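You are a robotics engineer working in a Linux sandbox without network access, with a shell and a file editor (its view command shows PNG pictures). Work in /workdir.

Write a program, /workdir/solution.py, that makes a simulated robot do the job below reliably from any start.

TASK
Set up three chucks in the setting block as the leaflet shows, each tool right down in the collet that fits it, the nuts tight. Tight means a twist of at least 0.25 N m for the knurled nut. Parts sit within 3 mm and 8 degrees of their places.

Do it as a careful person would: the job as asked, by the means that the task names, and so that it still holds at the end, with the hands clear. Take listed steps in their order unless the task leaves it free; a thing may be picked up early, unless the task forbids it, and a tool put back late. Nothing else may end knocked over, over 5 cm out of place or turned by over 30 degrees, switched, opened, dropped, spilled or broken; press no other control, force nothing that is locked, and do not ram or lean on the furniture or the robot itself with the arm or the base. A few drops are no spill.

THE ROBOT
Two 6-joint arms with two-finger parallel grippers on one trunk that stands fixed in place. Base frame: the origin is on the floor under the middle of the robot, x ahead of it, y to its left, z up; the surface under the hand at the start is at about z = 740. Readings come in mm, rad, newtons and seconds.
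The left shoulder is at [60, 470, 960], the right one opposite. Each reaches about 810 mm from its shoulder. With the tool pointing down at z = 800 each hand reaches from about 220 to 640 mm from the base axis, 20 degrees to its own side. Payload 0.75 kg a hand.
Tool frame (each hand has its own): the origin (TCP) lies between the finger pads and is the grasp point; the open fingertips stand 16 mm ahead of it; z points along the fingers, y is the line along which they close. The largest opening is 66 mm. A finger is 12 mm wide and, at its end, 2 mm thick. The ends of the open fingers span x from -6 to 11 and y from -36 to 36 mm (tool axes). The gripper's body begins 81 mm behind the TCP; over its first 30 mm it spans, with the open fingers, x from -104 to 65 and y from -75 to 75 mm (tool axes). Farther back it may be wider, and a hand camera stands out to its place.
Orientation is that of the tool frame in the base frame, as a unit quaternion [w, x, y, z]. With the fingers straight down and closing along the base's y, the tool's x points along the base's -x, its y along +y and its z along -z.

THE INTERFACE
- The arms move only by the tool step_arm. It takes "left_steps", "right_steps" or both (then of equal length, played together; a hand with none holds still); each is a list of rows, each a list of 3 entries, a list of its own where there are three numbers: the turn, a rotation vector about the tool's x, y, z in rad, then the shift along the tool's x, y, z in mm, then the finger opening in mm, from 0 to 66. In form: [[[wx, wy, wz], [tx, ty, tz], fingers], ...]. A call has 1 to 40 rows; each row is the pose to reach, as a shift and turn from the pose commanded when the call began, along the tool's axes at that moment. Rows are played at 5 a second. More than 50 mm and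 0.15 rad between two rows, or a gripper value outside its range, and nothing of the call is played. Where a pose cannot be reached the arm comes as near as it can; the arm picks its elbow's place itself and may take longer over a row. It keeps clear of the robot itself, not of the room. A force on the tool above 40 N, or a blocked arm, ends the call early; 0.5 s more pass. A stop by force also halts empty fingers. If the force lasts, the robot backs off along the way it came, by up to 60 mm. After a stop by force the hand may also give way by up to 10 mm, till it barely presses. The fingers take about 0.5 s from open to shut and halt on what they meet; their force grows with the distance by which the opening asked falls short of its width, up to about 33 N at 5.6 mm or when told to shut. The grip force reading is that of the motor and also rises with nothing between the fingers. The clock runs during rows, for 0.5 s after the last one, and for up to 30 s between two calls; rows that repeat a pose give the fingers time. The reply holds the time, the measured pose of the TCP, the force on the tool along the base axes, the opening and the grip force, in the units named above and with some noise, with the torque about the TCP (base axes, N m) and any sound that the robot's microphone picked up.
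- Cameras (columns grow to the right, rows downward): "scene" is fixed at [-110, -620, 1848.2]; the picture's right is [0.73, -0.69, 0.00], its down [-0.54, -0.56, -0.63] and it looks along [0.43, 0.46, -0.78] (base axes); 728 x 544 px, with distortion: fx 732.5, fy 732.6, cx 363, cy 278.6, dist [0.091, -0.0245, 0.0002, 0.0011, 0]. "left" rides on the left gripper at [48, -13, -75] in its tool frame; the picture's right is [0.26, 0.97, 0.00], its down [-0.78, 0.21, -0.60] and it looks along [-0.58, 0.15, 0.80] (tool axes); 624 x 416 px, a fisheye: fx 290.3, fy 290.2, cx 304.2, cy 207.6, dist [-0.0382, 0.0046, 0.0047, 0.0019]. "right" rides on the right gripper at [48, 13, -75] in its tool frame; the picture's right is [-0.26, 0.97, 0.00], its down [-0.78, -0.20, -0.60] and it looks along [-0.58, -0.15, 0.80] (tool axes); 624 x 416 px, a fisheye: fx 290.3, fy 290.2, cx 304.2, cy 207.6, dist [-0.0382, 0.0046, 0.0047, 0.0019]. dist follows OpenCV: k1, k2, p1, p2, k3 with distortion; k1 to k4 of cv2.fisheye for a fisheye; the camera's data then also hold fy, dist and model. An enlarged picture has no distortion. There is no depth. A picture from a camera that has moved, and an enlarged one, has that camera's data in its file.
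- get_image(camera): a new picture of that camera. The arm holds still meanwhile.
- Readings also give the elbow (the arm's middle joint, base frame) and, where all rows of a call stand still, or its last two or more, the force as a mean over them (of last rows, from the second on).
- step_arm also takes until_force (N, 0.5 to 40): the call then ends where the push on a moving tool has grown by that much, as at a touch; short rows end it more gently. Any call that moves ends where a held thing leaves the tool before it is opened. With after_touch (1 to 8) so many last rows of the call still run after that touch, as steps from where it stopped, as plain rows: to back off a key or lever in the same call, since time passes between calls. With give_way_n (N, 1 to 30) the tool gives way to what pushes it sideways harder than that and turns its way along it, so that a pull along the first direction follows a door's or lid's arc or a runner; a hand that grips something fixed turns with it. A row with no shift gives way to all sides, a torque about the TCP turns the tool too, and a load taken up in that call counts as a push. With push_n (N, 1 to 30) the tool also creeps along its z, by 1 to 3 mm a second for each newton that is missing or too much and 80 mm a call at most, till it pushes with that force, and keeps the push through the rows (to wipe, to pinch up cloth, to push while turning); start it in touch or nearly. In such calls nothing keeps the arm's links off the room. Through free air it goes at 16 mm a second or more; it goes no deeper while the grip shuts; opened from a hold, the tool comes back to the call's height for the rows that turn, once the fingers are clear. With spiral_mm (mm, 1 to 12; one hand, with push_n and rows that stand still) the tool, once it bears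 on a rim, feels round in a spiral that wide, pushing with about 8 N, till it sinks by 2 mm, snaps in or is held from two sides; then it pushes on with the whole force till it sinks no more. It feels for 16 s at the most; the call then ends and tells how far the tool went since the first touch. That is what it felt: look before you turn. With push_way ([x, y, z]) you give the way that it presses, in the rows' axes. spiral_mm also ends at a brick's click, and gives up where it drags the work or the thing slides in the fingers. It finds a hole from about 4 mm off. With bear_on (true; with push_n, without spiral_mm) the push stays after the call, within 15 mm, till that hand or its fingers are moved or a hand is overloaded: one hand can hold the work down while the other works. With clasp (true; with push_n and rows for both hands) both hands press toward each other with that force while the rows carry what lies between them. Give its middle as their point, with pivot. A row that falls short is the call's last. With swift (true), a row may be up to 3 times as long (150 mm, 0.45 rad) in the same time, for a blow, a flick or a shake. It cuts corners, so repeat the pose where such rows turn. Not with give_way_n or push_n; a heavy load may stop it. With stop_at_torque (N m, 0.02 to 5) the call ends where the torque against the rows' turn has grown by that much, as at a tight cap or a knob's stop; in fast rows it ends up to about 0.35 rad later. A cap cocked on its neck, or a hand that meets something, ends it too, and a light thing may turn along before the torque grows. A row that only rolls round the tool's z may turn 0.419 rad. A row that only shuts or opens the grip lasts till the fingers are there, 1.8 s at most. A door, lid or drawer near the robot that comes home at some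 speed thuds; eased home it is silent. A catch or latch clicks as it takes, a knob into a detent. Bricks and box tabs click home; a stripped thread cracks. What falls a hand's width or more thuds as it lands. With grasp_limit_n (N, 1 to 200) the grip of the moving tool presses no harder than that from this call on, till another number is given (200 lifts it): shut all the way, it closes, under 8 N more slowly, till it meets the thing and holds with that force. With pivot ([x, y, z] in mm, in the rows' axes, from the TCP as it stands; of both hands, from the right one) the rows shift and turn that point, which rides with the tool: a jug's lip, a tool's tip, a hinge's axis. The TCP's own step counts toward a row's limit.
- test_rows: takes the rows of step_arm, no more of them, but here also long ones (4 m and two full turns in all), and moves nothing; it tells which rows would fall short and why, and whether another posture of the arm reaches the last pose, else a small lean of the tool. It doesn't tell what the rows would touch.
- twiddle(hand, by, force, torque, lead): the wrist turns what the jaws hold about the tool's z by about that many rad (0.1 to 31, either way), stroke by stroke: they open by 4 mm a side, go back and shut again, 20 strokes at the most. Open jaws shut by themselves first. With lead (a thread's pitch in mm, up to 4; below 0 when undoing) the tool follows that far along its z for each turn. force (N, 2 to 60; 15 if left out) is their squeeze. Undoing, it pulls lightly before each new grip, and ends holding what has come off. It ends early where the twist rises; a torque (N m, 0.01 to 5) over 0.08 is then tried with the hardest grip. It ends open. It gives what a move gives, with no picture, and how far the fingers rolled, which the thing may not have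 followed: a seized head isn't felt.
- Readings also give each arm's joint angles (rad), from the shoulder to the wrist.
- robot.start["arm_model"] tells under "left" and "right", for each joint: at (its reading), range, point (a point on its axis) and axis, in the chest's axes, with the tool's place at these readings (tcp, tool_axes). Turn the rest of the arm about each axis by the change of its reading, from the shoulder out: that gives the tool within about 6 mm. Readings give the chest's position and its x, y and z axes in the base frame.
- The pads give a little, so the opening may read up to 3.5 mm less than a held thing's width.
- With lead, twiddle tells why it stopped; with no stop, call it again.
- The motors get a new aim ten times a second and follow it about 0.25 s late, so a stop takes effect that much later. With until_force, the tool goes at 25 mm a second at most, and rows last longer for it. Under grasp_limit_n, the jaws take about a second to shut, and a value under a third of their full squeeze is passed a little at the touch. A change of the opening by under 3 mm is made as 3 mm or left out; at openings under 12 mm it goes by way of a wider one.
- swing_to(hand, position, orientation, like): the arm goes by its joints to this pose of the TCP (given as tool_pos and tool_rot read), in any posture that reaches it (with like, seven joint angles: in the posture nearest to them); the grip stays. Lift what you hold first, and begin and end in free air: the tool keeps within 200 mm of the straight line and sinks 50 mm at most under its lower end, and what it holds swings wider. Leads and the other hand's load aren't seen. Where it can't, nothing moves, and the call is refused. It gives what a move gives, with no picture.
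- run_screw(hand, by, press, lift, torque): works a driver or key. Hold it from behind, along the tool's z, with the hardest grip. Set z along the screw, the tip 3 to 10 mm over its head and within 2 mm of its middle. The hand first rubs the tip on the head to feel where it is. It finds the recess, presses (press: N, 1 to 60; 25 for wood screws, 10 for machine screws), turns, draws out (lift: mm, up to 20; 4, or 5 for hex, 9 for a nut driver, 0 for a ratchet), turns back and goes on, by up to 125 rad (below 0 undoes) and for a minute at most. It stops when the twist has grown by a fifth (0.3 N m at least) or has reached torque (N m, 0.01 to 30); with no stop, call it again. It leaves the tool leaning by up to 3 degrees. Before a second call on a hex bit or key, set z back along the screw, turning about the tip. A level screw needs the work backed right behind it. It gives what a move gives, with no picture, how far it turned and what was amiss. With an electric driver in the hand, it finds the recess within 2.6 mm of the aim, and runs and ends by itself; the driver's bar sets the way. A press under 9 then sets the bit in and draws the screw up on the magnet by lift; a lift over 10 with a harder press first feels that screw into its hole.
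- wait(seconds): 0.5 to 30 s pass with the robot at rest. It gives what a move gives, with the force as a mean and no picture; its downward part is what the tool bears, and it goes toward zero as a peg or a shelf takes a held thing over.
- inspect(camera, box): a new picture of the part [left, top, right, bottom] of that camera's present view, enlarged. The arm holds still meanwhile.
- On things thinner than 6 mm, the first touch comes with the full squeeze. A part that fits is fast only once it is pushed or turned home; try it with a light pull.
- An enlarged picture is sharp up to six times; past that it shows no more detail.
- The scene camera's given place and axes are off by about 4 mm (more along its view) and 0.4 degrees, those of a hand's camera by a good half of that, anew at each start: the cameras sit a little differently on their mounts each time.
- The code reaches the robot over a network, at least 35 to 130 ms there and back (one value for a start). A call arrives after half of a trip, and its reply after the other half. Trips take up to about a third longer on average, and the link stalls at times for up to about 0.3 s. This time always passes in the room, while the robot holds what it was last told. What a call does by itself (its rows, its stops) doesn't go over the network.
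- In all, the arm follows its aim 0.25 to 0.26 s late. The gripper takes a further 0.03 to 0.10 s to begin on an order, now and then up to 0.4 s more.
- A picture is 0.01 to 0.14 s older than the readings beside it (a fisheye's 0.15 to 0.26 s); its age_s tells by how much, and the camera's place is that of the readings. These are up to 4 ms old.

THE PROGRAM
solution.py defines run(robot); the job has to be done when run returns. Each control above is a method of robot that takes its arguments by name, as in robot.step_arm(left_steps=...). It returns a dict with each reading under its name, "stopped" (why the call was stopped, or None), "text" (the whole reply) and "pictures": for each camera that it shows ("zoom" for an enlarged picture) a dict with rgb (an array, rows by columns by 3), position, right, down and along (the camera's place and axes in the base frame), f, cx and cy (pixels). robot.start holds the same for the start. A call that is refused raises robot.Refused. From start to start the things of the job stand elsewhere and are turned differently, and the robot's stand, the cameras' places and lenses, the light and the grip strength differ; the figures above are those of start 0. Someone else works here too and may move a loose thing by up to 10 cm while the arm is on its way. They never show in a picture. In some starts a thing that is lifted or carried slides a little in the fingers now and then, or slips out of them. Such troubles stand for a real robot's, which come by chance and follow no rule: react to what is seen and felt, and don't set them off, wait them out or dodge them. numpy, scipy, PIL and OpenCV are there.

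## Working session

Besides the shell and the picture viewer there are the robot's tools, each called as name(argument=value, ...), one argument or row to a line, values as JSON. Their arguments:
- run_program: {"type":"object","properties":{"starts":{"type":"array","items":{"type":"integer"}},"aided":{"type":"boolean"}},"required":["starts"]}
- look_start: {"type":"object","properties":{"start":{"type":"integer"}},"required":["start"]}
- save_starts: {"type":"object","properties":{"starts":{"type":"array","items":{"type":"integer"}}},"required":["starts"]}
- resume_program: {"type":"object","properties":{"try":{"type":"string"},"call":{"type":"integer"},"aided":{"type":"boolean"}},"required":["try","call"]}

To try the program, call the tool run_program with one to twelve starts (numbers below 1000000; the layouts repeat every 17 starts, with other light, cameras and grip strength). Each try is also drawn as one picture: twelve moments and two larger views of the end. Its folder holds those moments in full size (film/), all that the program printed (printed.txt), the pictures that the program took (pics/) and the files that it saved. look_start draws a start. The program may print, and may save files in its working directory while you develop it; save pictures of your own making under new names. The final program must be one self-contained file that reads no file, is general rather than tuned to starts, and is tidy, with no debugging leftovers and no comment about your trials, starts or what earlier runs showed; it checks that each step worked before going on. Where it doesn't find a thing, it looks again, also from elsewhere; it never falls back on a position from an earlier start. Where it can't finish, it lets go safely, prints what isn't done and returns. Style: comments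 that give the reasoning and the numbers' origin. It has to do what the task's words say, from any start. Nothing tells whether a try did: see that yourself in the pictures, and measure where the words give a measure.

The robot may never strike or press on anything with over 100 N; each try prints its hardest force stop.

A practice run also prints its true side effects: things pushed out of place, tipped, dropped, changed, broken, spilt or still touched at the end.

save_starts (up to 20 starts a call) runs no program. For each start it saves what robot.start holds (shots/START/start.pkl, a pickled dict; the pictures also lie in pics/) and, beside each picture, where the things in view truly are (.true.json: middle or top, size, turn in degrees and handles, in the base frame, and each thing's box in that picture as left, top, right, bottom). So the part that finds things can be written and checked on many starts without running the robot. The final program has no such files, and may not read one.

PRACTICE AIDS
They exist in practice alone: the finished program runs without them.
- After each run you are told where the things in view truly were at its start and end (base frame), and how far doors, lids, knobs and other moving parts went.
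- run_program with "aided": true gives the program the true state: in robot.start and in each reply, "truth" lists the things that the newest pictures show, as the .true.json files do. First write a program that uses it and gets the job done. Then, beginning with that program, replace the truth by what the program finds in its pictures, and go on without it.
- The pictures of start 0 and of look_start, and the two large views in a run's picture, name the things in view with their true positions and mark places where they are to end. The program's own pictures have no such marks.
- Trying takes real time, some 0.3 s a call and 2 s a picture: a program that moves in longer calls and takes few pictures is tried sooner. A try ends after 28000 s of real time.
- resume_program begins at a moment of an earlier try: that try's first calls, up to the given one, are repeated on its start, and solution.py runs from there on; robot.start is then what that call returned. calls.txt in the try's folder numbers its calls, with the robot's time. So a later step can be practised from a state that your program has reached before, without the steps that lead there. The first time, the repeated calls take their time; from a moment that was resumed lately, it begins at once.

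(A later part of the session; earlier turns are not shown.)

```bash
cd /workdir && ls && wc -l src/*.py && cat dev/build.py && ls runs | tail -20
```

```text
dev
pics
runs
shots
solution.py
src
start0
   121 src/a_base.py
   306 src/b_shapes.py
   306 src/c_arm.py
   342 src/d_sight.py
   273 src/e_survey.py
   156 src/f_plan.py
    91 src/g_calibrate.py
   346 src/h_job.py
   284 src/i_work.py
   189 src/j_screw.py
  2414 total
import sys,glob,base64,zlib
def build(extra=None,cp=None,out='/workdir/solution.py',dev=True):
    s=''.join(open(f).read() for f in sorted(glob.glob('/workdir/src/*.py')))
    if dev:s+='\n\n'+open('/workdir/dev/hooks.py').read()
    if cp:s+='\nCP=zlib.decompress(base64.b64decode(%r))\n'%base64.b64encode(zlib.compress(open(cp,'rb').read()))
    elif dev:s+='\nCP=None\n'
    for e in extra or ():s+='\n\n'+open(e).read()
    open(out,'w').write(s.rstrip()+'\n');compile(s,'solution.py','exec')
if __name__=='__main__':
    a=sys.argv[1:]
    if a and a[0]=='final':build(dev=False)
    else:build([x for x in a if x.endswith('.py')],([x for x in a if x.endswith('.pkl')]+[None])[0])
039_start49
039_start50
039_start51
039_start52
039_start53
039_start54
039_start55
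039_start56
040_start57
040_start58
040_start59
040_start60
041_start61
041_start62
041_start63
041_start64
041_start65
041_start66
041_start67
041_start68
```

```bash
cd /workdir && cat src/a_base.py src/b_shapes.py
```

```text
"""Set up three collet chucks in the setting block, as the leaflet shows.

The order is the leaflet's: the bodies into the sockets T1 to T3, the collets
(small, medium, large), the tools (edge finder, reamer, test bar), then the
nuts over the tools, screwed tight.

Lengths are in mm, angles in rad, poses are 4 x 4 matrices in the base frame.
"""
from collections import namedtuple
from copy import copy
from itertools import chain, islice, permutations

import cv2
import numpy as np
from scipy.optimize import least_squares
from scipy.spatial.distance import cdist
from scipy.spatial.transform import Rotation

DEG = np.pi / 180
TABLE = 740.0
UP = np.array([0.0, 0.0, 1.0])


class Trouble(Exception):
    """A step did not work; the message says which."""


class Shortfall(Trouble):
    """The arm could not go as far as it was told to."""


class Cramped(Trouble):
    """There is no room for a hand at a part."""


class Hopeless(Exception):
    """Trying again would not help."""


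# ------------------------------------------------------------------ geometry

def length(v):
    return np.linalg.norm(v, axis=-1)


def unit(v):
    return v / (length(v)[..., None] + 1e-12)


def wrapped(angle, period=2 * np.pi):
    return (angle + period / 2) % period - period / 2


def spin(axis, angle):
    """Rotation matrices about x, y or z (axis 0, 1, 2), for any array of angles."""
    angle = np.asarray(angle, float)
    i, j = (axis + 1) % 3, (axis + 2) % 3
    R = np.zeros(angle.shape + (3, 3))
    R[..., axis, axis] = 1
    R[..., i, i] = R[..., j, j] = np.cos(angle)
    R[..., j, i] = np.sin(angle)
    R[..., i, j] = -np.sin(angle)
    return R


def turn(vector):
    return cv2.Rodrigues(np.array(vector, float))[0]


def turn_of(R):
    return Rotation.from_matrix(R).as_rotvec()


def frame(R=np.eye(3), p=(0, 0, 0)):
    R, p = np.asarray(R, float), np.asarray(p, float)
    T = np.zeros(np.broadcast_shapes(R.shape[:-2], p.shape[:-1]) + (4, 4))
    T[..., :3, :3], T[..., :3, 3], T[..., 3, 3] = R, p, 1
    return T


def inverse(T):
    back = np.swapaxes(T[..., :3, :3], -1, -2)
    return frame(back, -(back @ T[..., :3, 3:])[..., 0])


def apply(T, points):
    return np.asarray(points, float) @ T[:3, :3].T + T[:3, 3]


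def shifted(T, by):
    return frame(T[..., :3, :3], T[..., :3, 3] + by)


def motion(x, about):
    """The rigid motion that turns by x[3:6] about a point and shifts by x[:3]."""
    R = turn(x[3:6])
    return frame(R, about + x[:3] - R @ about)


def standing(x, y, z=TABLE, yaw=0.0):
    return frame(spin(2, yaw), (x, y, z))


def yaw_of(T):
    return np.arctan2(T[1, 0], T[0, 0])


def lean_of(T):
    return np.arccos(np.clip(T[2, 2], -1, 1))


def turned_like(T, other):
    """The pose T, turned about its own z to be as like another as may be."""
    return T @ frame(spin(2, yaw_of(inverse(T) @ other)))


def hand_axes(heading, tilt):
    """Fingers raised by tilt from straight down toward heading; they close level."""
    return spin(2, heading) @ spin(1, -np.asarray(tilt)) @ np.diag([-1.0, 1.0, -1.0])


# -------------------------------------------------------------------- shapes
# Sizes were read off enlarged pictures of the parts. An edge is handled as a
# short run of 5 points; shapes give the edges that an eye would see of them.

def straight_edges(a, b, step):
    a, b = np.array(a, float), np.array(b, float)
    n = max(1, int(round(length(b - a) / step)))
    return (a + (np.arange(5 * n)[:, None] + 0.5) / (5 * n) * (b - a)).reshape(n, 5, 3)


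def round_edges(radius, z, n, first=0.0, last=2 * np.pi):
    a = first + (last - first) * (np.arange(5 * n) + 0.5) / (5 * n)
    return np.stack([radius * np.cos(a), radius * np.sin(a), z + 0 * a], -1).reshape(n, 5, 3)


def flatted_edges(radius, flat, z):
    """The outline of a round shank with two flats across x."""
    a = np.arccos(flat / radius)
    half = 0.9 * radius * np.sin(a)
    side = np.concatenate([straight_edges((flat, -half, z), (flat, half, z), half / 2),
                           round_edges(radius, z, 8, a + 0.04, np.pi - a - 0.04)])
    return np.concatenate([side, side * [-1, -1, 1]])


def outermost(rim, eye):
    """The two points of a level rim that an eye sees farthest to either side."""
    sight = rim[:, :2] - eye[:2]
    across = (sight[:, 0] * eye[1] - sight[:, 1] * eye[0]) / length(sight)
    return list(rim[[across.argmin(), across.argmax()]])


def box_distance(P, low, high):
    d = np.maximum(np.array(low) - P, P - np.array(high))
    return length(np.maximum(d, 0)) + np.minimum(d.max(-1), 0)


class Shape:
    """What the shapes have in common.

    yaws: turns about its axis at which to seek it. yaw_doubt: how far a fit may turn it on.
    """

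    weight, yaws, yaw_doubt = 0.0, (0.0,), 0.0
    NEAR = 600.0          # only a camera nearer than this makes out a reamer's teeth


class Lathe(Shape):
    """A turned part: its foot is at z = 0 and its axis is z.

    profile: the closed section (radius, z). rings: (radius, z) of edges that show.
    flanks: (radius, z, radius, z) of cones whose outlines show.
    domes: (radius, z of the centre, own radius) of rounded upper shoulders; with an
    own radius below 0, of a bore's rounded mouth.
    lean: of its axis when it lies on the bench, as follows from the profile.
    """

    GRAIN = 4

    def __init__(self, name, weight, lean, profile, rings, flanks, domes=()):
        self.name, self.weight = name, weight
        self.rings, self.flanks, self.domes = rings, flanks, domes
        self.profile = np.array(profile, float)
        self.radius, self.height = self.profile.max(0)
        lowest = (self.profile @ [-np.sin(lean), np.cos(lean)]).min()
        self.lying = frame(spin(1, lean), (-self.height / 2 * np.sin(lean), 0, -lowest))
        size = (int((self.height + 8) * self.GRAIN), int((self.radius + 4) * self.GRAIN))
        solid = np.zeros(size, np.uint8)
        corners = np.round((self.profile + [0, 4]) * self.GRAIN * 16).astype(np.int32)
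        cv2.fillPoly(solid, [corners], 1, shift=4)
        self.field = (cv2.distanceTransform(1 - solid, cv2.DIST_L2, 5)
                      - cv2.distanceTransform(solid, cv2.DIST_L2, 5)) / self.GRAIN
        self.points = np.concatenate([
            round_edges(r, z, 3).reshape(-1, 3)
            for r0, z0, r1, z1 in flanks
            for r, z in np.linspace((r0, z0), (r1, z1), 2 + int(abs(z1 - z0) / 8))])

    def distance(self, P):
        row, column = (P[..., 2] + 4) * self.GRAIN, np.hypot(P[..., 0], P[..., 1]) * self.GRAIN
        i = np.clip(row, 0, self.field.shape[0] - 1)
        j = np.minimum(column, self.field.shape[1] - 1)
        beyond = np.hypot(row - i, column - j) / self.GRAIN
        return self.field[np.rint(i).astype(int), np.rint(j).astype(int)] + beyond

    def edges(self, eye):
        found = [round_edges(r, z, int(10 + r * 0.7)) for r, z in self.rings]
        away, bearing = np.hypot(eye[0], eye[1]), np.arctan2(eye[1], eye[0])
        for r0, z0, r1, z1 in self.flanks:
            cosine = (r0 + (r1 - r0) / (z1 - z0) * (eye[2] - z0)) / (away + 1e-9)
            if abs(cosine) < 0.97:
                for a in bearing + np.arccos(cosine) * np.array([-1, 1]):
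                    c, s = np.cos(a), np.sin(a)
                    found.append(straight_edges((r0 * c, r0 * s, z0), (r1 * c, r1 * s, z1), 4))
        for r, z, size in self.domes:
            core = round_edges(r, z, int(14 + r))
            outward = unit(core * [1, 1, 0]) * np.sign(size)
            slope = np.arctan(((core - eye) * outward).sum(-1) / (eye[2] - z + 1e-9))[..., None]
            # Where a mouth faces the eye, its edge is where the dark of the bore begins.
            slope = np.maximum(slope, 0) if size < 0 else slope
            found.append((core + abs(size) * (np.cos(slope) * outward + np.sin(slope) * UP))[slope[:, 2, 0] > -0.1])
        return np.concatenate(found)


class Body(Lathe):
    """The chuck body: a turned part whose shank has two flats."""

    SHANK, FLAT, SHANK_LENGTH = 12.5, 10.4, 32.0
    yaw_doubt = 0.03

    def __init__(self):
        super().__init__(
            "chuck body", 2.9, 74 * DEG,
            [(0, 0), (11.7, 0), (12.5, 0.8), (12.5, 32), (21, 32), (21, 40), (19, 42), (21, 44),
             (21, 52), (18.8, 52), (18.8, 66), (15.7, 66), (12, 38), (0, 38)],
            [(21, 32.1), (21, 40), (21, 44), (21, 51.6), (18.8, 65.4), (15.7, 65.2)],
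            [(21, 33, 21, 39), (21, 45, 21, 51), (18.8, 53, 18.8, 65)])
        shank = [flatted_edges(self.SHANK, self.FLAT, z)[:, 2] for z in (0, 8, 16, 24)]
        self.points = np.concatenate([self.points] + shank)

    def distance(self, P):
        cut = np.minimum(np.abs(P[..., 0]) - self.FLAT, self.SHANK_LENGTH - P[..., 2])
        return np.maximum(super().distance(P), cut)

    def edges(self, eye):
        foot = flatted_edges(self.SHANK, self.FLAT, 1.1)
        rim = round_edges(self.SHANK, 0, 36).reshape(-1, 3)
        rim[:, 0] = rim[:, 0].clip(-self.FLAT, self.FLAT)
        # The corners of the flats tell the yaw best.
        corners = np.array([self.FLAT, np.sqrt(self.SHANK ** 2 - self.FLAT ** 2), 0]) * [[1, 1, 1], [1, -1, 1]]
        feet = outermost(rim, eye)
        feet += [c for c in np.vstack([corners, -corners]) if min(length(c - f) for f in feet[:2]) > 1]
        outline = [straight_edges(f + 2 * UP, f + 30 * UP, 4) for f in feet]
        return np.concatenate([super().edges(eye), foot] + outline)


class Reamer(Lathe):
    """Its upper 40 mm have six teeth, which only a hand camera can make out."""

    TOOTH = [(-38.4, 4.65), (-14, 5.2), (0, 6.9), (12.5, 6.9)]       # its corners: degrees, radius
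    yaws, yaw_doubt = np.arange(0, 60, 10) * DEG, 0.08

    def __init__(self):
        super().__init__(
            "reamer", 0.9, 89.5 * DEG, [(0, 0), (5.7, 0), (6.5, 0.8), (6.5, 56), (7, 57), (7, 96), (0, 96)],
            [(6.4, 0.6), (6, 95.8)], [(6.5, 2, 6.5, 55), (6.7, 58, 6.7, 95)])
        self.star = np.array([spin(2, (a + 60 * k) * DEG) @ (r, 0, 0) for k in range(6) for a, r in self.TOOTH])

    def edges(self, eye):
        plain = super().edges(eye)
        if length(eye) > self.NEAR:
            return plain
        top = self.star + 95.8 * UP
        teeth = [straight_edges(a, b, 3) for a, b in zip(top, np.roll(top, -1, 0))]
        flanks = [straight_edges(f + 58 * UP, f + 95 * UP, 4) for f in outermost(self.star * 7 / 6.9, eye)]
        return np.concatenate([plain[plain[:, 2, 2] < 56], round_edges(6.4, 55.8, 14)] + teeth + flanks)


class Slab(Shape):
    """A block with its foot at z = 0, its long side along y and a row of round holes."""

    def __init__(self, name, width, span, height, holes=()):
        self.name, self.height, self.holes = name, height, holes
        self.half = np.array([width, span]) / 2
        self.radius = length(self.half)
        self.points = np.concatenate([self.outline(z)[:, 2] for z in (0, height)])

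    def distance(self, P):
        return box_distance(P, np.r_[-self.half, 0], np.r_[self.half, self.height])

    def outline(self, z):
        corners = np.c_[self.half * [[-1, -1], [1, -1], [1, 1], [-1, 1]], [z] * 4]
        return np.concatenate([straight_edges(a + (b - a) * 0.02, b - (b - a) * 0.02, length(b - a) ** 0.6 / 2)
                               for a, b in zip(corners, np.roll(corners, -1, 0))])

    def edges(self, eye):
        return np.concatenate([self.outline(self.height)]
                              + [round_edges(r, self.height, 14) + [0, y, 0] for y, r in self.holes])


class SettingBlock(Slab):
    """The bolted block: three flatted sockets, T1 at +y, on a flange."""

    SOCKETS = (75.0, 0.0, -75.0)
    RADIUS, FLAT, CHAMFER = 12.7, 10.6, 0.5

    def __init__(self):
        super().__init__("setting block", 56, 216, 40)

    def distance(self, P):
        y = P[..., 1] - np.clip(np.rint(P[..., 1] / 75), -1, 1) * 75
        socket = np.minimum(self.RADIUS - np.hypot(P[..., 0], y), self.FLAT - np.abs(P[..., 0]))
        # The flange is 8 thick; its bolts' heads stand 5 more above it.
        return np.minimum(np.maximum(super().distance(P), socket),
                          np.maximum(box_distance(P, (-46, -112, 0), (46, 112, 13)), socket))

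    def edges(self, eye):
        found = [self.outline(self.height)]
        for y in self.SOCKETS:
            inner = flatted_edges(self.RADIUS, self.FLAT, self.height - self.CHAMFER) + [0, y, 0]
            outer = flatted_edges(self.RADIUS + self.CHAMFER, self.FLAT + self.CHAMFER, self.height) + [0, y, 0]
            # Where the chamfer faces the eye, the dark of the hole begins at its inner edge.
            normal = np.cross(outer[:, 2] - inner[:, 2], inner[:, -1] - inner[:, 0])
            faces = (normal * (eye - inner[:, 2])).sum(1) > 0
            found.append(np.where(faces[:, None, None], inner, outer))
        return np.concatenate(found)


class Collet(Lathe):
    def __init__(self, name, bore):
        super().__init__(
            name, 1.1, 81 * DEG,
            [(bore, 0), (11.5, 0), (15.3, 26), (14, 27), (16, 29.5), (16, 34), (12.5, 34),
             (12.5, 38.5), (11, 40), (bore + 1, 40), (bore, 39)],
            [(11.5, 0.4), (15.4, 25.7), (16, 29.3), (16, 33.5)],
            [(11.7, 1, 15.2, 25), (16, 30, 16, 33)], [(10.6, 37.8, 2), (bore + 1, 39, -1)])
        self.bore = bore

    def edges(self, eye):
        """From below, the bore's other mouth shows too."""
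        return np.concatenate([super().edges(eye)] + [round_edges(self.bore, 0, 12)] * int(eye[2] < 0))


BODY = Body()
COLLETS = [Collet("small collet", 5), Collet("medium collet", 6.5), Collet("large collet", 8)]
TOOLS = [
    Lathe("edge finder", 0.5, 88.5 * DEG,
          [(0, 0), (4.2, 0), (5, 0.8), (5, 57), (6.5, 58), (6.5, 78), (3, 78), (3, 88), (0, 88)],
          [(4.9, 0.6), (6.5, 62.2), (6.5, 72.2), (6.4, 77.8), (2.9, 87.8)],
          [(5, 2, 5, 56), (6.5, 59, 6.5, 77), (3, 79, 3, 87)]),
    Reamer(),
    Lathe("test bar", 1.5, 88 * DEG,
          [(0, 0), (7.2, 0), (8, 0.8), (8, 57), (10, 58), (10, 82), (8, 84), (0, 84)],
          [(7.8, 0.6)], [(7.9, 2, 7.9, 56), (9.85, 59, 9.85, 80)], [(7.05, 81, 2.8)])]
NUT = Lathe("knurled nut", 1.4, 90 * DEG,
            [(19.3, 0), (25, 0), (25, 18), (24, 18), (23.5, 21), (21, 23.5), (14.5, 24), (14.2, 20), (19.3, 18)],
            [(24.6, 0.3), (14.4, 23.7)], [(24.8, 1, 24.8, 17)], [(19.4, 19.2, 4.6)])
BLOCK = SettingBlock()
TOOL_BLOCK = Slab("tool block", 48, 160, 34)
CHUCK_BLOCK = Slab("chuck block", 60, 200, 30, [(-66, 13.5), (0, 13.5), (66, 13.5)])


class Thing:
    """A shape at a pose. While it is held, in_hand is its pose in the tool frame and home
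    where it was taken from. A lost thing may be anywhere. bore: a collet's, as measured."""

    def __init__(self, shape, pose):
        self.shape, self.pose = shape, pose
        self.in_hand = self.home = self.bore = None
        self.yaw_known = self.lost = False

    @property
    def middle(self):
        return apply(self.pose, (0, 0, self.shape.height / 2))

    @property
    def points(self):
        return apply(self.pose, self.shape.points)

    @property
    def upright(self):
        return lean_of(self.pose) < 30 * DEG

    def distance(self, P):
        return self.shape.distance((P - self.pose[:3, 3]) @ self.pose[:3, :3])


class Gripper:
    """The hand's shape at an opening, in the tool frame (measured on pictures of it)."""

    # A finger along z: its span in x, and its thickness outward from the pad.
    FINGER_Z = [-72, -62, -47, -32, 0, 16]
    FINGER = [[-22, -25, -28, -22, -8, -3], [22, 27, 33, 23, 13, 9], [25, 25, 25, 24, 9, 2.5]]
    # Rails, motor, wrist, a second camera's case, the hand camera with its stalk.
    BOXES = [((-22, -75, -100), (22, 75, -72)), ((-25, -22, -135), (25, 22, -100)),
             ((-32, -32, -235), (32, 32, -135)), ((-110, -25, -140), (-22, 25, -95)),
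             ((22, -24, -95), (67, 24, -69))]
    height, radius = 0.0, 250.0

    def __init__(self, opening):
        self.opening = opening

    def distance(self, P):
        """Roughly, and of the fingers alone: enough to tell what they hide."""
        low, high, thick = (np.interp(P[..., 2], self.FINGER_Z, v) for v in self.FINGER)
        out = np.abs(P[..., 1]) - self.opening / 2
        # Behind the tips, the inner faces draw back from each other.
        inner = 1.5 + 0.08 * (16 - P[..., 2])
        return np.maximum.reduce([low - P[..., 0], P[..., 0] - high, inner - out, out - thick, P[..., 2] - 16]) - 1.2

    def finger_points(self):
        found = []
        for z in np.r_[16:-10:-4.0, -12:-73:-7.5]:
            low, high, thick = (np.interp(z, self.FINGER_Z, v) for v in self.FINGER)
            for x in np.linspace(low, high, 3 + int((high - low) / 12)):
                found += [(x, side * (self.opening / 2 + y), z) for y in (0, thick) for side in (-1, 1)]
        return np.array(found)

    @classmethod
    def case_points(cls):
        found = []
        for low, high in cls.BOXES:
            axes = [np.linspace(a, b, 2 + int((b - a) / 11)) for a, b in zip(low, high)]
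            grid = np.stack(np.meshgrid(*axes), -1).reshape(-1, 3)
            found.append(grid[box_distance(grid, low, high) > -0.1])
        return np.concatenate(found)
```

```bash
cd /workdir && cat src/c_arm.py
```

```text
# ----------------------------------------------------------------------- arm

# Link lengths and shoulders, worked out from robot.start["arm_model"].
UPPER_ARM, FOREARM, HAND = 305.85, 300.0, 199.8
UPPER_ARM_BEND = np.arctan2(300, 59.55)
SHOULDER = {"left": np.array([60.0, 470.0, 960.0]), "right": np.array([60.0, -470.0, 960.0])}
# The left arm counts some joints the other way round; the third reading is a dummy.
JOINT_SIGN = {"left": np.array([-1, 1, 1, -1, 1, -1]), "right": np.ones(6)}
FLANGE_TO_TOOL = np.array([[0.0, 0, 1], [0, 1, 0], [-1, 0, 0]])
# The joints' ranges, less room for offsets and sag. The elbow (straight at
# 0.2) and the wrist's pitch (straight at 0) also stay off their singular places.
JOINT_LOW = np.array([-2.9, -1.7, 0.45, -2.9, 0.25, -2.9])
JOINT_HIGH = np.array([2.9, 1.17, 2.95, 2.9, 2.08, 2.9])
WIDE_OPEN = 66.0


def forward(side, q):
    """The tool's pose for joint angles q (any array of them)."""
    q = np.asarray(q, float)
    upper, fore = UPPER_ARM_BEND - q[..., 1], np.pi / 2 - q[..., 1] - q[..., 2]
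    out = UPPER_ARM * np.cos(upper) + FOREARM * np.cos(fore)
    high = UPPER_ARM * np.sin(upper) + FOREARM * np.sin(fore)
    wrist = SHOULDER[side] + np.stack([out * np.cos(q[..., 0]), out * np.sin(q[..., 0]), high], -1)
    R = (spin(2, q[..., 0]) @ spin(1, -fore) @ spin(0, q[..., 3]) @ spin(1, q[..., 4])
         @ spin(0, q[..., 5]) @ FLANGE_TO_TOOL)
    return frame(R, wrist + HAND * R[..., :, 2])


def backward(side, T):
    """Joint angles (elbow up) for tool poses; out of reach, the elbow comes out straight."""
    R = T[..., :3, :3]
    w = T[..., :3, 3] - HAND * R[..., :, 2] - SHOULDER[side]
    d = length(w)
    waist, slope = np.arctan2(w[..., 1], w[..., 0]), np.arcsin(w[..., 2] / d)
    square = UPPER_ARM ** 2 - FOREARM ** 2
    upper = slope + np.arccos(np.clip((d * d + square) / (2 * UPPER_ARM * d), -1, 1))
    fore = slope - np.arccos(np.clip((d * d - square) / (2 * FOREARM * d), -1, 1))
    M = np.swapaxes(spin(2, waist) @ spin(1, -fore), -1, -2) @ R @ FLANGE_TO_TOOL.T
    shoulder = UPPER_ARM_BEND - upper
    return np.stack([waist, shoulder, np.pi / 2 - shoulder - fore,
                     np.arctan2(M[..., 1, 0], -M[..., 2, 0]),
                     np.arccos(np.clip(M[..., 0, 0], -1, 1)),
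                     np.arctan2(M[..., 0, 1], M[..., 0, 2])], -1)


def joint_room(q):
    """How far the tightest joint is inside its working range (below 0: outside)."""
    return np.minimum(q - JOINT_LOW, JOINT_HIGH - q).min(-1)


def difference(A, B):
    """Shift and turn (base axes) that lead from pose B to pose A."""
    return np.r_[A[:3, 3] - B[:3, 3], turn_of(A[:3, :3] @ B[:3, :3].T)]


def jacobian(side, q, point=(0, 0, 0)):
    """How a point given in the tool frame moves and turns with each joint."""
    T = forward(side, q + np.vstack([np.zeros(6), 1e-5 * np.eye(6)])) @ frame(p=point)
    D = T[1:, :3, :3] @ T[0, :3, :3].T
    return np.vstack([(T[1:, :3, 3] - T[0, :3, 3]).T, D[:, 2, 1], D[:, 0, 2], D[:, 1, 0]]) / 1e-5


def limbs(side, q):
    """Balls (x, y, z, radius) that cover an arm from its foot to its fingertips."""
    upper = UPPER_ARM_BEND - q[1]
    elbow = SHOULDER[side] + UPPER_ARM * spin(2, q[0]) @ (np.cos(upper), 0, np.sin(upper))
    hand = apply(forward(side, q), [(0, 0, -HAND), (0, 0, -100), (0, 0, 16)])
    balls = np.c_[np.vstack([SHOULDER[side] - 130 * UP, SHOULDER[side], elbow, hand]), [100, 65, 65, 65, 120, 60]]
    return np.concatenate([np.linspace(a, b, 8) for a, b in zip(balls, balls[1:])])


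def stated_camera(data):
    u, _, v = np.linalg.svd(np.array([data["right"], data["down"], data["along"]], float).T)
    return frame(u @ v, data["position"])


class Arm:
    """One arm, steered by its joints.

    The readings differ from the truth by a fixed offset in each joint and by the
    camera's seat (self.error, found by calibrate). The joints also come to rest
    off their aim, by sag and by friction that trails the last movement. That lag
    is learned from every free move and added to the aim beforehand.
    """

    # Lag of each joint in mrad, per unit of: constant, own weight's lever (m), load's
    # moment (N m), direction, direction times moment. From the readings at rest.
    LAG = np.array([[0, 0, 25, -5, 0], [-3, 48, 7, -11, -2], [0, 32, 6, -6, -1],
                    [0, 9, 40, -4, 0], [0, 10, 22, -3, 0], [0, 0, 40, -5, 0]]) * 1e-3
    LAG_DOUBT = np.array([[1, 0, 0, 1, 0], [4, 8, 2, 3, 1], [4, 10, 2, 3, 1],
                          [2, 5, 10, 2, 0], [2, 5, 5, 2, 0], [2, 0, 0, 2, 0]]) * 1e-3
    LAG_SCATTER = np.array([1.2, 3, 5, 3, 4.5, 3]) * 1e-3

    def __init__(self, robot, side):
        self.robot, self.side = robot, side
        self.error = np.zeros(12)
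        self.lag = self.LAG.copy()
        self.lag_doubt = np.array([np.diag(d ** 2) for d in self.LAG_DOUBT])
        self.direction, self.moved = np.zeros(6), np.zeros(6, bool)
        self.opening = WIDE_OPEN
        self.held = self.hold = None
        self.aim_known = True
        self.take(robot.start)
        self.aim = self.read - self.expected_lag(self.read, self.direction)
        self.seat = inverse(forward(side, self.read)) @ stated_camera(robot.start["pictures"][side])
        self.eye = Camera(robot, self)
        self.parking = parking_joints(side, np.array(robot.start["pictures"]["scene"]["position"]))

    def take(self, reply):
        """Keep a reply's readings. Pose and joints are each rounded; together they are finer."""
        side = self.side
        w, x, y, z = reply[side + "_tool_rot"]
        pose = frame(Rotation.from_quat([x, y, z, w]).as_matrix(), reply[side + "_tool_pos"])
        joints = np.array(reply[side + "_joint angles"])[[0, 1, 3, 4, 5, 6]] * JOINT_SIGN[side]
        self.read = self.joints_at(pose, joints, turn_doubt=6e-4, joint_doubt=6e-4)
        self.gap = reply[side + "_finger_gap"]
        self.squeeze = reply[side + "_finger_force"]
        self.reply = reply

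    def order(self, control, **arguments):
        try:
            self.take(control(**arguments))
        except self.robot.Refused as refusal:
            raise Trouble("the %s arm refused: %s" % (self.side, refusal)) from None

    def joints_at(self, pose, guess, turn_doubt, joint_doubt):
        weight = 1 / np.repeat([0.06, turn_doubt], 3)
        J = jacobian(self.side, guess) * weight[:, None]
        miss = difference(pose, forward(self.side, guess)) * weight
        return guess + np.linalg.solve(J.T @ J + np.eye(6) / joint_doubt ** 2, J.T @ miss)

    @property
    def joints(self):
        return self.read + self.error[:6]

    @property
    def pose(self):
        return forward(self.side, self.joints)

    def camera(self, read, error=None):
        error = self.error if error is None else error
        return forward(self.side, read + error[:6]) @ self.seat @ motion(error[6:], np.zeros(3))

    def lag_terms(self, q, direction, push=0.0):
        """Pushing down on something acts on the joints like a load that pulls up."""
        at = self.held.in_hand[:3, 3] if self.held else np.zeros(3)
        weight = self.held.shape.weight if self.held else 0.0
        lever = -jacobian(self.side, q, (0, 0, -HAND))[2] / 1000
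        load = -jacobian(self.side, q, at)[2] / 1000
        lever[3:] = load[3:]
        return np.stack([np.ones(6), lever, (weight - push) * load, direction, direction * weight * np.abs(load)], 1)

    def expected_lag(self, q, direction, push=0.0):
        return (self.lag * self.lag_terms(q, direction, push)).sum(1)

    def learn_lag(self):
        """To be called after a move that nothing has hindered."""
        terms = self.lag_terms(self.read, self.direction)
        for j in np.flatnonzero(self.moved & self.aim_known):
            P, h = self.lag_doubt[j], terms[j]
            spread = h @ P @ h + self.LAG_SCATTER[j] ** 2
            surprise = self.read[j] - self.aim[j] - self.lag[j] @ h
            if surprise ** 2 < 16 * spread:
                self.lag[j] += P @ h / spread * surprise
                P -= np.outer(P @ h, P @ h) / spread
                P[[0, 3], [0, 3]] += (self.LAG_SCATTER[j] * np.array([0.15, 0.07])) ** 2

    def play(self, aims, opening=None, **options):
        """Send joint aims as rows. Tells whether they ended at a torque stop; other stops are trouble."""
        if opening is not None:
            self.opening = float(np.clip(opening, 0, WIDE_OPEN))
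        aims = self.within_row_limits(aims)
        for first in range(0, len(aims), 40):
            part = aims[first:first + 40]
            steps = inverse(forward(self.side, self.aim)) @ forward(self.side, part)
            rows = [[turn_of(T[:3, :3]).tolist(), T[:3, 3].tolist(), self.opening] for T in steps]
            self.order(self.robot.step_arm, **{self.side + "_steps": rows}, **options)
            self.aim = part[-1]
            if self.check_reply():
                return True
        return False

    def check_reply(self):
        stopped, part = self.reply["stopped"], self.held
        # The thinnest place of any part is 6 mm, and the pads give by up to 3.5. A part that
        # slides is at most 10 mm thinner; a nut that slips leaves the fingers on its tool.
        slipped = part is not None and self.gap < max(2.5, self.hold.width - 14)
        if slipped:
            part.pose, part.in_hand, part.lost, self.held = self.held_pose, None, True, None
        # Rows that fall short are not called a stop, but they too leave the aim unknown.
        short = "out of reach" in self.reply["text"]
        if stopped or short:
            self.direction, self.aim_known = np.zeros(6), False
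            self.aim = self.read - self.expected_lag(self.read, self.direction)
        if slipped:
            raise Trouble("the %s slipped out of the fingers" % part.shape.name)
        if stopped and "torque" not in stopped:
            raise Trouble("the %s arm %s" % (self.side, stopped))
        if short:
            raise Shortfall("the %s arm can go no farther" % self.side)
        return bool(stopped)

    def within_row_limits(self, aims):
        rows, last = [], self.aim
        for aim in aims:
            step = difference(forward(self.side, aim), forward(self.side, last))
            n = 1 + int(max(length(step[:3]) / 45, length(step[3:]) / 0.135))
            rows += [last + (aim - last) * (k + 1) / n for k in range(n)]
            last = aim
        return np.array(rows)

    def follow(self, path, opening=None, free=True, rest=1, push=0.0, **options):
        """Go through true joint angles, one a row, and rest for some rows at the last."""
        aims, last, travel = [], self.joints, np.zeros(6)
        for q in path:
            # A joint counts as reversed once it has to go back by 1.5 mrad.
            moves = np.abs(q - last) > 1.5e-3
            way = np.where(moves, np.sign(q - last), self.direction)
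            travel = np.where(way == self.direction, travel, 0) + np.where(moves, np.abs(q - last), 0)
            self.direction, last = way, np.where(moves, q, last)
            aims.append(q - self.error[:6] - self.expected_lag(q, way, push))
        stopped = self.play(aims + aims[-1:] * rest, opening, **options)
        self.moved = travel > 3e-3
        if free:
            self.learn_lag()
        return stopped

    def swing(self, q):
        """Go to true joint angles by swing_to, which also makes the aim known again."""
        self.direction = np.sign(q - self.joints)
        aim = q - self.error[:6] - self.expected_lag(q, self.direction)
        T = forward(self.side, aim)
        x, y, z, w = Rotation.from_matrix(T[:3, :3]).as_quat()
        like = np.insert(aim * JOINT_SIGN[self.side], 2, 0.0)
        self.order(self.robot.swing_to, hand=self.side, position=T[:3, 3].tolist(),
                   orientation=[w, x, y, z], like=like.tolist())
        self.aim, self.aim_known = aim, True
        self.check_reply()

    def grip(self, opening, rows=2, **options):
        return self.play([self.aim] * rows, opening, **options)

    def relax(self):
        """Aim at where the arm is, so that it leans on nothing."""
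        self.direction = np.zeros(6)
        self.follow([self.joints], free=False)

    @property
    def held_pose(self):
        return self.pose @ self.held.in_hand

    def holding_at(self, pose):
        """The tool pose that puts the held part at a pose."""
        return pose @ inverse(self.held.in_hand)

    def line(self, goal, start=None, step=4.0):
        """Joint angles along a straight line of the tool."""
        start = self.pose if start is None else start
        way = difference(goal, start)
        n = 1 + int(max(length(way[:3]) / step, length(way[3:]) / (step / 250)))
        poses = [motion(way * (k + 1) / n, start[:3, 3]) @ start for k in range(n)]
        return backward(self.side, np.array(poses))

    def glide(self, path, speed=150.0, **options):
        """Follow a path of joint angles at a speed (mm/s), easing in and out."""
        path = np.vstack([self.joints, path])
        T = forward(self.side, path)
        # A joint's turn counts like a shift at the hand's length.
        steps = np.maximum(length(np.diff(T[:, :3, 3], axis=0)),
                           np.abs(np.diff(path, axis=0)).max(1) * HAND) + 1e-9
        along = np.r_[0, np.cumsum(steps)]
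        n = 2 + int(along[-1] / (speed / 5))
        rates = np.minimum(np.minimum(np.arange(n) + 1, np.arange(n)[::-1] + 0.4), 2.5)
        marks = np.cumsum(rates) / rates.sum() * along[-1]
        return self.follow(np.stack([np.interp(marks, along, q) for q in path.T], 1), **options)

    def reach(self, goal, within):
        """Glide to a pose in a straight line. One miss may be chance; one that recurs is aimed off."""
        off = np.zeros(3)
        for attempt in range(6):
            self.glide(self.line(shifted(goal, off)), speed=60)
            miss = goal[:3, 3] - self.pose[:3, 3]
            say("  reach", miss)
            if length(miss) < within * (1 + attempt / 6):
                return
            if length(miss) > 14:
                break
            off += 0.6 * miss * (attempt > 0)
        raise Trouble("the %s hand is held up %.0f mm short" % (self.side, length(miss)))

    def rise(self, height, speed=80.0):
        """Straight up, as far as the joints allow; they have some room beyond their working range."""
        path = self.line(shifted(self.pose, height * UP))
        path = path[np.minimum.accumulate(joint_room(path)) > -0.15]
        try:
            if len(path):
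                self.glide(path, speed)
        except Shortfall:
            pass

    def leave(self):
        """Up to a height of 920, where the hand and what it holds are clear of the tallest chuck."""
        if self.pose[2, 3] < 900:
            self.rise(920 - self.pose[2, 3])
```

```bash
cd /workdir && cat src/d_sight.py
```

```text
# --------------------------------------------------------------------- sight

class Picture:
    """A picture with its lens and the best estimate of where it was taken from.

    mask: 1 where things are to be sought in it, else 0. covered: 1 where an arm is in the way.
    """

    mask, covered = 1, None

    def __init__(self, data, pose, hidden_by=(), blur=0.7):
        self.rgb, self.pose, self.hidden_by, self.blur = data["rgb"], pose, list(hidden_by), blur
        self.focal = np.array([data["f"], data.get("fy", data["f"])])
        self.centre = np.array([data["cx"], data["cy"]])
        self.fisheye, self.dist = data.get("model") == "fisheye", data.get("dist")
        self.size = np.array(self.rgb.shape[1::-1])
        # The root evens out the contrast between the black and the bright parts.
        self.soft = cv2.GaussianBlur(np.sqrt(self.rgb.astype(np.float32) / 255 + 0.02), (0, 0), blur)

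    @property
    def eye(self):
        return self.pose[:3, 3]

    def project(self, P):
        q = (np.asarray(P, float) - self.eye) @ self.pose[:3, :3]
        if self.fisheye:
            r = length(q[..., :2]) + 1e-12
            a = np.arctan2(r, q[..., 2])
            xy = q[..., :2] * (a * np.polyval(np.r_[self.dist[::-1], 1], a * a) / r)[..., None]
        else:
            xy = q[..., :2] / np.maximum(q[..., 2:], 1e-3)
            if self.dist is not None:
                k1, k2, p1, p2, k3 = self.dist
                xy = xy.clip(-1.5, 1.5)
                x, y = xy[..., 0], xy[..., 1]
                r2 = x * x + y * y
                xy = xy * (1 + r2 * (k1 + r2 * (k2 + r2 * k3)))[..., None] + np.stack(
                    [2 * p1 * x * y + p2 * (r2 + 2 * x * x), p1 * (r2 + 2 * y * y) + 2 * p2 * x * y], -1)
        return xy * self.focal + self.centre

    def slopes(self, P):
        """Pixels per mm of a point's shift along x, y and z: (..., 3, 2)."""
        return (self.project(P[..., None, :] + 0.01 * np.eye(3)) - self.project(P)[..., None, :]) / 0.01

    def scale(self, P):
        return float(np.linalg.svd(self.slopes(np.asarray(P, float)))[1].mean())

    def shows(self, pixels, margin=4):
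        inside = ((pixels > margin) & (pixels < self.size - 1 - margin)).all(-1)
        if self.covered is not None:
            inside &= self.sample(self.covered, pixels) == 0
        # A fisheye's picture is black beyond its circle.
        return inside & (length(pixels - self.centre) < 1.03 * self.focal[0]) if self.fisheye else inside

    def past(self, arms):
        """The picture, with what the arms cover left out."""
        self.covered = np.zeros(self.rgb.shape[:2], np.uint8)
        for *centre, radius in np.vstack([limbs(arm.side, arm.joints) for arm in arms]):
            rim = centre + round_edges(radius, 0, 4)[..., :2].reshape(-1, 2) @ across(centre - self.eye)
            cv2.fillConvexPoly(self.covered, np.int32(self.project(rim).clip(-9999, 9999)), 1)
        return self

    def without(self, things, mask=1):
        """A copy in which nothing is sought where the things show, nor outside a mask."""
        picture = copy(self)
        picture.mask = np.ones(self.rgb.shape[:2], np.uint8) * mask
        for thing in things:
            outline = cv2.convexHull(np.int32(self.project(thing.points).clip(-9999, 9999)))
            cv2.fillConvexPoly(picture.mask, outline, 0)
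            cv2.polylines(picture.mask, [outline], True, 0, 9)
        return picture

    def sample(self, image, pixels):
        flat = np.asarray(pixels, np.float32).reshape(-1, 2)
        padded = np.resize(flat, (-(-len(flat) // 512) * 512, 2)).reshape(-1, 512, 2)
        values = cv2.remap(image, padded, None, cv2.INTER_LINEAR, borderMode=cv2.BORDER_REPLICATE)
        return values.reshape(-1, *image.shape[2:])[:len(flat)].reshape(pixels.shape[:-1] + image.shape[2:])

    def unhidden(self, P, things):
        """Which points have a free line of sight past the things."""
        sight = unit(self.eye - P)
        free = np.ones(len(P), bool)
        for thing in list(things) + self.hidden_by:
            reach = np.hypot(thing.shape.radius, thing.shape.height / 2) + 1
            nearest = ((thing.middle - P) * sight).sum(1)
            near = free & (nearest > -reach) & (length(P + nearest[:, None] * sight - thing.middle) < reach)
            if near.any():
                first = np.maximum(nearest[near] - reach, 1.0)
                last = np.minimum(nearest[near] + reach, length(self.eye - P[near]))
                t = first[:, None] + (last - first)[:, None] * np.linspace(0, 1, 40) ** 1.3
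                free[near] = thing.distance(P[near, None] + t[..., None] * sight[near, None]).min(1) > -0.45
        return free

    def edges_of(self, things, others=()):
        """The things' edges that this picture should show, in the base frame."""
        E = np.concatenate([apply(t.pose, t.shape.edges(apply(inverse(t.pose), self.eye))) for t in things])
        E = E[self.shows(self.project(E[:, 2]))]
        return E[self.unhidden(E[:, 2], list(things) + list(others))]

    def match(self, E, reach):
        """Seek each edge across its run, up to reach pixels: its normal, offset and strength."""
        pixels = self.project(E)
        along = unit(pixels[:, -1] - pixels[:, 0])
        normal = np.stack([-along[:, 1], along[:, 0]], 1)
        step = max(0.5, reach / 16)
        k = max(1, int(round(1.4 * self.blur / step)))
        offsets = step * np.arange(-int(reach / step) - k - 1, int(reach / step) + k + 2)
        profile = self.sample(self.soft, pixels[:, :, None] + offsets[:, None] * normal[:, None, None]).mean(1)
        rise, offsets = length(profile[:, 2 * k:] - profile[:, :-2 * k]), offsets[k:-k]
        peaks = np.zeros_like(rise)
        peaks[:, 1:-1] = rise[:, 1:-1] * ((rise[:, 1:-1] >= rise[:, 2:]) & (rise[:, 1:-1] > rise[:, :-2]))
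        # The root keeps a glint from outbidding the edge that lies where it should.
        best = np.argmax(np.sqrt(peaks) * np.exp(-(offsets / reach) ** 2), 1).clip(1, len(offsets) - 2)
        before, top, after = (rise[np.arange(len(E)), best + i] for i in (-1, 0, 1))
        offset = offsets[best] + step * np.clip((after - before) / (2 * (2 * top - before - after) + 1e-9), -0.5, 0.5)
        return normal, offset, peaks[np.arange(len(E)), best]


class Fit:
    """The rigid motion that lays the edges of some things onto pictures.

    doubt: a 6 x n matrix whose columns are the shifts and turns (about the point
    pivot) that are thought possible, one standard deviation each.
    reaches: how far edges are sought in each round, in mm.
    """

    EDGE = 0.025      # the least rise over two pixels that counts as an edge; grain stays below it

    def __init__(self, pictures, things, doubt, reaches, others=(), pivot=None, start=None):
        self.things, self.doubt, first = things, doubt, things[0]
        self.pivot = first.middle if pivot is None else pivot
        if first.shape.yaw_doubt:
            axis = first.pose[:3, 2] * first.shape.yaw_doubt
            self.doubt = np.c_[doubt, np.r_[np.cross(axis, self.pivot - first.middle), axis]]
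        self.u = np.zeros(self.doubt.shape[1]) if start is None else np.array(start, float)
        self.seen = self.good = 0
        self.edges, self.information = [], np.zeros((6, 6))
        for reach in reaches:
            if not self.improve(pictures, others, reach):
                break

    @property
    def move(self):
        return motion(self.doubt @ self.u, self.pivot)

    @property
    def share(self):
        """The share of the edges in view that were found where they belong."""
        return self.good / max(self.seen, 12)

    @property
    def merit(self):
        return self.good * self.share

    @property
    def poses(self):
        return [self.move @ thing.pose for thing in self.things]

    @property
    def thing(self):
        return Thing(self.things[0].shape, self.poses[0])

    def improve(self, pictures, others, reach):
        moved = [Thing(thing.shape, pose) for thing, pose in zip(self.things, self.poses)]
        pivot = apply(self.move, self.pivot)
        rows, self.edges = [], []
        for picture in pictures:
            E = picture.edges_of(moved, others)
            self.edges.append(E)
            if len(E):
                scale = picture.scale(E[:, 2].mean(0))
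                pixels = max(reach * scale, 2.0)
                normal, offset, rise = picture.match(E, pixels)
                per_mm = (picture.slopes(E[:, 2]) * normal[:, None]).sum(-1)
                # An edge is good to about half a pixel, or to the 0.15 mm of the shapes.
                rows.append(np.c_[per_mm, np.cross(E[:, 2] - pivot, per_mm), offset, rise,
                                  np.tile([pixels, np.hypot(0.5, 0.15 * scale)], (len(E), 1))])
        if not rows:
            self.seen = self.good = 0
            return False
        rows = np.concatenate(rows)
        J, (offset, rise, pixels, noise) = rows[:, :6], rows[:, 6:].T
        A, change = J @ self.doubt, np.zeros(len(self.u))
        for share in (0.5, 0.35, 0.25, 0.2):
            width = np.maximum(share * pixels, noise)
            weight = np.minimum(rise / (2 * self.EDGE), 1) ** 2 / (1 + ((offset - A @ change) / width) ** 2) ** 2
            weight /= 4 * width ** 2
            self.covariance = np.linalg.inv((A.T * weight) @ A + np.eye(len(self.u)))
            change = self.covariance @ ((A.T * weight) @ offset - self.u)
        self.u = self.u + change
        self.information = (J.T * weight) @ J
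        self.found = (np.abs(offset - A @ change) < 2 * noise) & (rise > self.EDGE)
        self.seen, self.good = len(rows), int(self.found.sum())
        return True


def doubts(x=0, y=0, z=0, roll=0, pitch=0, yaw=0, axes=np.eye(3)):
    """Standard deviations along and about some axes, as a Fit takes them."""
    sizes = np.array([x, y, z, roll, pitch, yaw], float)
    return (np.kron(np.eye(2), axes) * sizes)[:, sizes > 0]


class Grain:
    """The lie of a picture's edges, blurred, to score a shape at many places at once."""

    def __init__(self, picture, blur):
        self.picture, self.blur = picture, float(np.clip(blur, 0.5, 20))
        dx, dy = (cv2.Sobel(picture.soft, cv2.CV_32F, *d, scale=1 / 8) for d in ((1, 0), (0, 1)))
        xx, yy, xy = (dx * dx).sum(2), (dy * dy).sum(2), (dx * dy).sum(2)
        # Doubled angles, so that clutter scores zero; every clear edge counts alike.
        lie = np.stack([xx - yy, 2 * xy], -1) * (picture.mask / (xx + yy + Fit.EDGE ** 2))[..., None]
        self.lie = cv2.GaussianBlur(lie, (0, 0), self.blur)

    def score(self, E, shifts, weights=1.0):
        """The mean agreement of the edges E with the picture, for each shift (mm)."""
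        picture = self.picture
        pixels = picture.project(E)
        along = unit(pixels[:, -1] - pixels[:, 0])
        wanted = -(np.stack([along[:, 0] ** 2 - along[:, 1] ** 2, 2 * along[:, 0] * along[:, 1]]) * weights).T
        at = pixels[:, 2, None].astype(np.float32) + shifts.astype(np.float32) @ picture.slopes(E[:, 2]).astype(np.float32)
        return np.einsum("gsi,gi->s", picture.sample(self.lie, at), wanted.astype(np.float32)) / len(E)

    def evidence(self, thing, shifts, others=()):
        """A score for each shift of a thing that can be compared between its poses."""
        E, width = self.picture.edges_of([thing], others), 4 * self.blur + 2
        if not len(E):
            return np.zeros(len(shifts))
        # Edges count by their length, and once where they fall together, lest a shape seen end on win.
        pixels = self.picture.project(E)
        spans, nodes = length(pixels[:, -1] - pixels[:, 0]), pixels[:, ::2].reshape(-1, 2)
        near = np.exp(-cdist(pixels[:, 2], nodes, "sqeuclidean") / width ** 2)
        weights = spans / np.maximum(near @ np.repeat(spans / 3, 3) / (1.8 * width), 1)
        return self.score(E, shifts, weights) * len(E) / np.sqrt(weights.sum() + 1e-9)


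def across(sight):
    """Two axes at right angles to a line of sight."""
    return np.linalg.svd(sight[None])[2][1:]


def grid(half, step, axes=np.eye(3)[:2]):
    """Shifts that fill a square, or a cube if three axes are given."""
    marks = np.arange(-half + step / 2, half, step)
    return np.stack(np.meshgrid(*[marks] * len(axes)), -1).reshape(-1, len(axes)) @ np.array(axes)


def seek(picture, shape, poses, shifts, blur, others=()):
    """Each of the poses after the shift that lays the shape best onto the picture; the best first."""
    grain, found = Grain(picture, blur * picture.scale(Thing(shape, poses[0]).middle)), []
    yaws = shape.yaws if length(picture.eye - poses[0][:3, 3]) < shape.NEAR else [0.0]
    for pose in (np.array(poses)[:, None] @ frame(spin(2, yaws))).reshape(-1, 4, 4):
        scores = grain.evidence(Thing(shape, pose), shifts, others)
        found.append((scores.max(), shifted(pose, shifts[scores.argmax()])))
    return [pose for _, pose in sorted(found, key=lambda f: -f[0])]


def best_fit(picture, shape, poses, doubt, reaches, others=(), pivot=None):
    """Fit from each of several first guesses and keep the one that the picture bears out best."""
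    return max((Fit([picture], [Thing(shape, pose)], doubt, reaches, others, pivot) for pose in poses),
               key=lambda fit: fit.merit)


class Camera:
    """Takes pictures, whole or enlarged round given points. arm is None for the scene camera."""

    def __init__(self, robot, arm=None):
        self.robot, self.arm = robot, arm
        self.name = arm.side if arm else "scene"
        data = robot.start["pictures"][self.name]
        self.view = Picture(data, stated_camera(data))

    def aimed(self):
        """The camera's present view, for projecting into."""
        if self.arm:
            self.view.pose = self.arm.camera(self.arm.read)
        return self.view

    def take(self, around=None, margin=0.0):
        if around is None:
            return self.develop(self.robot.get_image(camera=self.name)["pictures"][self.name])
        view = self.aimed()
        pixels = view.project(around)
        margin *= view.scale(np.mean(around, 0))
        low, high = pixels.min(0) - margin, pixels.max(0) + margin
        # Past six times an enlargement shows no more.
        half = np.minimum(max((high - low).max(), view.size[0] / 6), view.size - 2) / 2
        middle = np.clip((low + high) / 2, half, view.size - 1 - half)
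        return self.enlarge(np.r_[middle - half, middle + half])

    def enlarge(self, box):
        reply = self.robot.inspect(camera=self.name, box=[int(round(v)) for v in box])
        return self.develop(reply["pictures"]["zoom"])

    def develop(self, data):
        arm = self.arm
        if not arm:
            return Picture(data, self.view.pose)
        # The camera's stated place tells where the joints have crept to meanwhile.
        tool = stated_camera(data) @ inverse(arm.seat)
        arm.read = arm.joints_at(tool, arm.read, turn_doubt=1e-4, joint_doubt=3e-3)
        # A hand camera's enlargements are soft and grainy; more blur costs them no detail.
        picture = Picture(data, arm.camera(arm.read), [Thing(Gripper(arm.gap), arm.pose)],
                          0.7 if data.get("model") == "fisheye" else 1.1)
        picture.read = arm.read
        return picture

    def mosaic(self, corners, per_mm):
        """One fine picture of a region, pieced together from enlargements."""
        view = self.aimed()
        zoom = np.clip(per_mm / view.scale(corners.mean(0)), 1.5, 6)
        outline = cv2.convexHull(view.project(corners).astype(np.float32))
        low = np.maximum(outline.min((0, 1)), 0)
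        high = np.minimum(outline.max((0, 1)), view.size - 1)
        tile = view.size / zoom
        counts = np.ceil((high - low) / (tile - 3)).astype(int)
        tiles = []
        for x in np.linspace(low[0], max(high[0] - tile[0], low[0]), counts[0]):
            for y in np.linspace(low[1], max(high[1] - tile[1], low[1]), counts[1]):
                box = np.minimum([x, y] + tile * [[0, 0], [1, 0], [1, 1], [0, 1]], view.size - 1)
                if cv2.intersectConvexConvex(outline, box.astype(np.float32))[0] > 0.02 * tile.prod():
                    tiles.append(self.enlarge(np.r_[box[0], box[2]]))
        return stitched(tiles, view)


def stitched(tiles, whole):
    """Paste enlargements together, each brought to the whole picture's exposure."""
    focal = np.mean([t.focal[0] for t in tiles])
    low = np.min([-t.centre / t.focal for t in tiles], 0) * focal
    high = np.max([(t.size - t.centre) / t.focal for t in tiles], 0) * focal
    size = tuple(int(v) for v in high - low)
    canvas = np.zeros(size[::-1] + (3,), np.uint8)
    for t in tiles:
        pixels = (grid(0.5, 0.02, np.eye(2)) + 0.5) * t.size
        sights = apply(t.pose, np.c_[(pixels - t.centre) / t.focal, np.ones(len(pixels))])
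        gain = np.median(whole.sample(whole.soft, whole.project(sights)) / t.sample(t.soft, pixels), 0) ** 2
        warp = np.c_[np.diag(focal / t.focal), -t.centre * focal / t.focal - low]
        evened = np.clip(t.rgb[1:-1, 1:-1] * gain, 0, 255).astype(np.uint8)
        warp[:, 2] += warp[:, :2].sum(1)
        cv2.warpAffine(evened, warp, size, canvas, borderMode=cv2.BORDER_TRANSPARENT)
    return Picture({"rgb": canvas, "f": focal, "cx": -low[0], "cy": -low[1]}, whole.pose)
```

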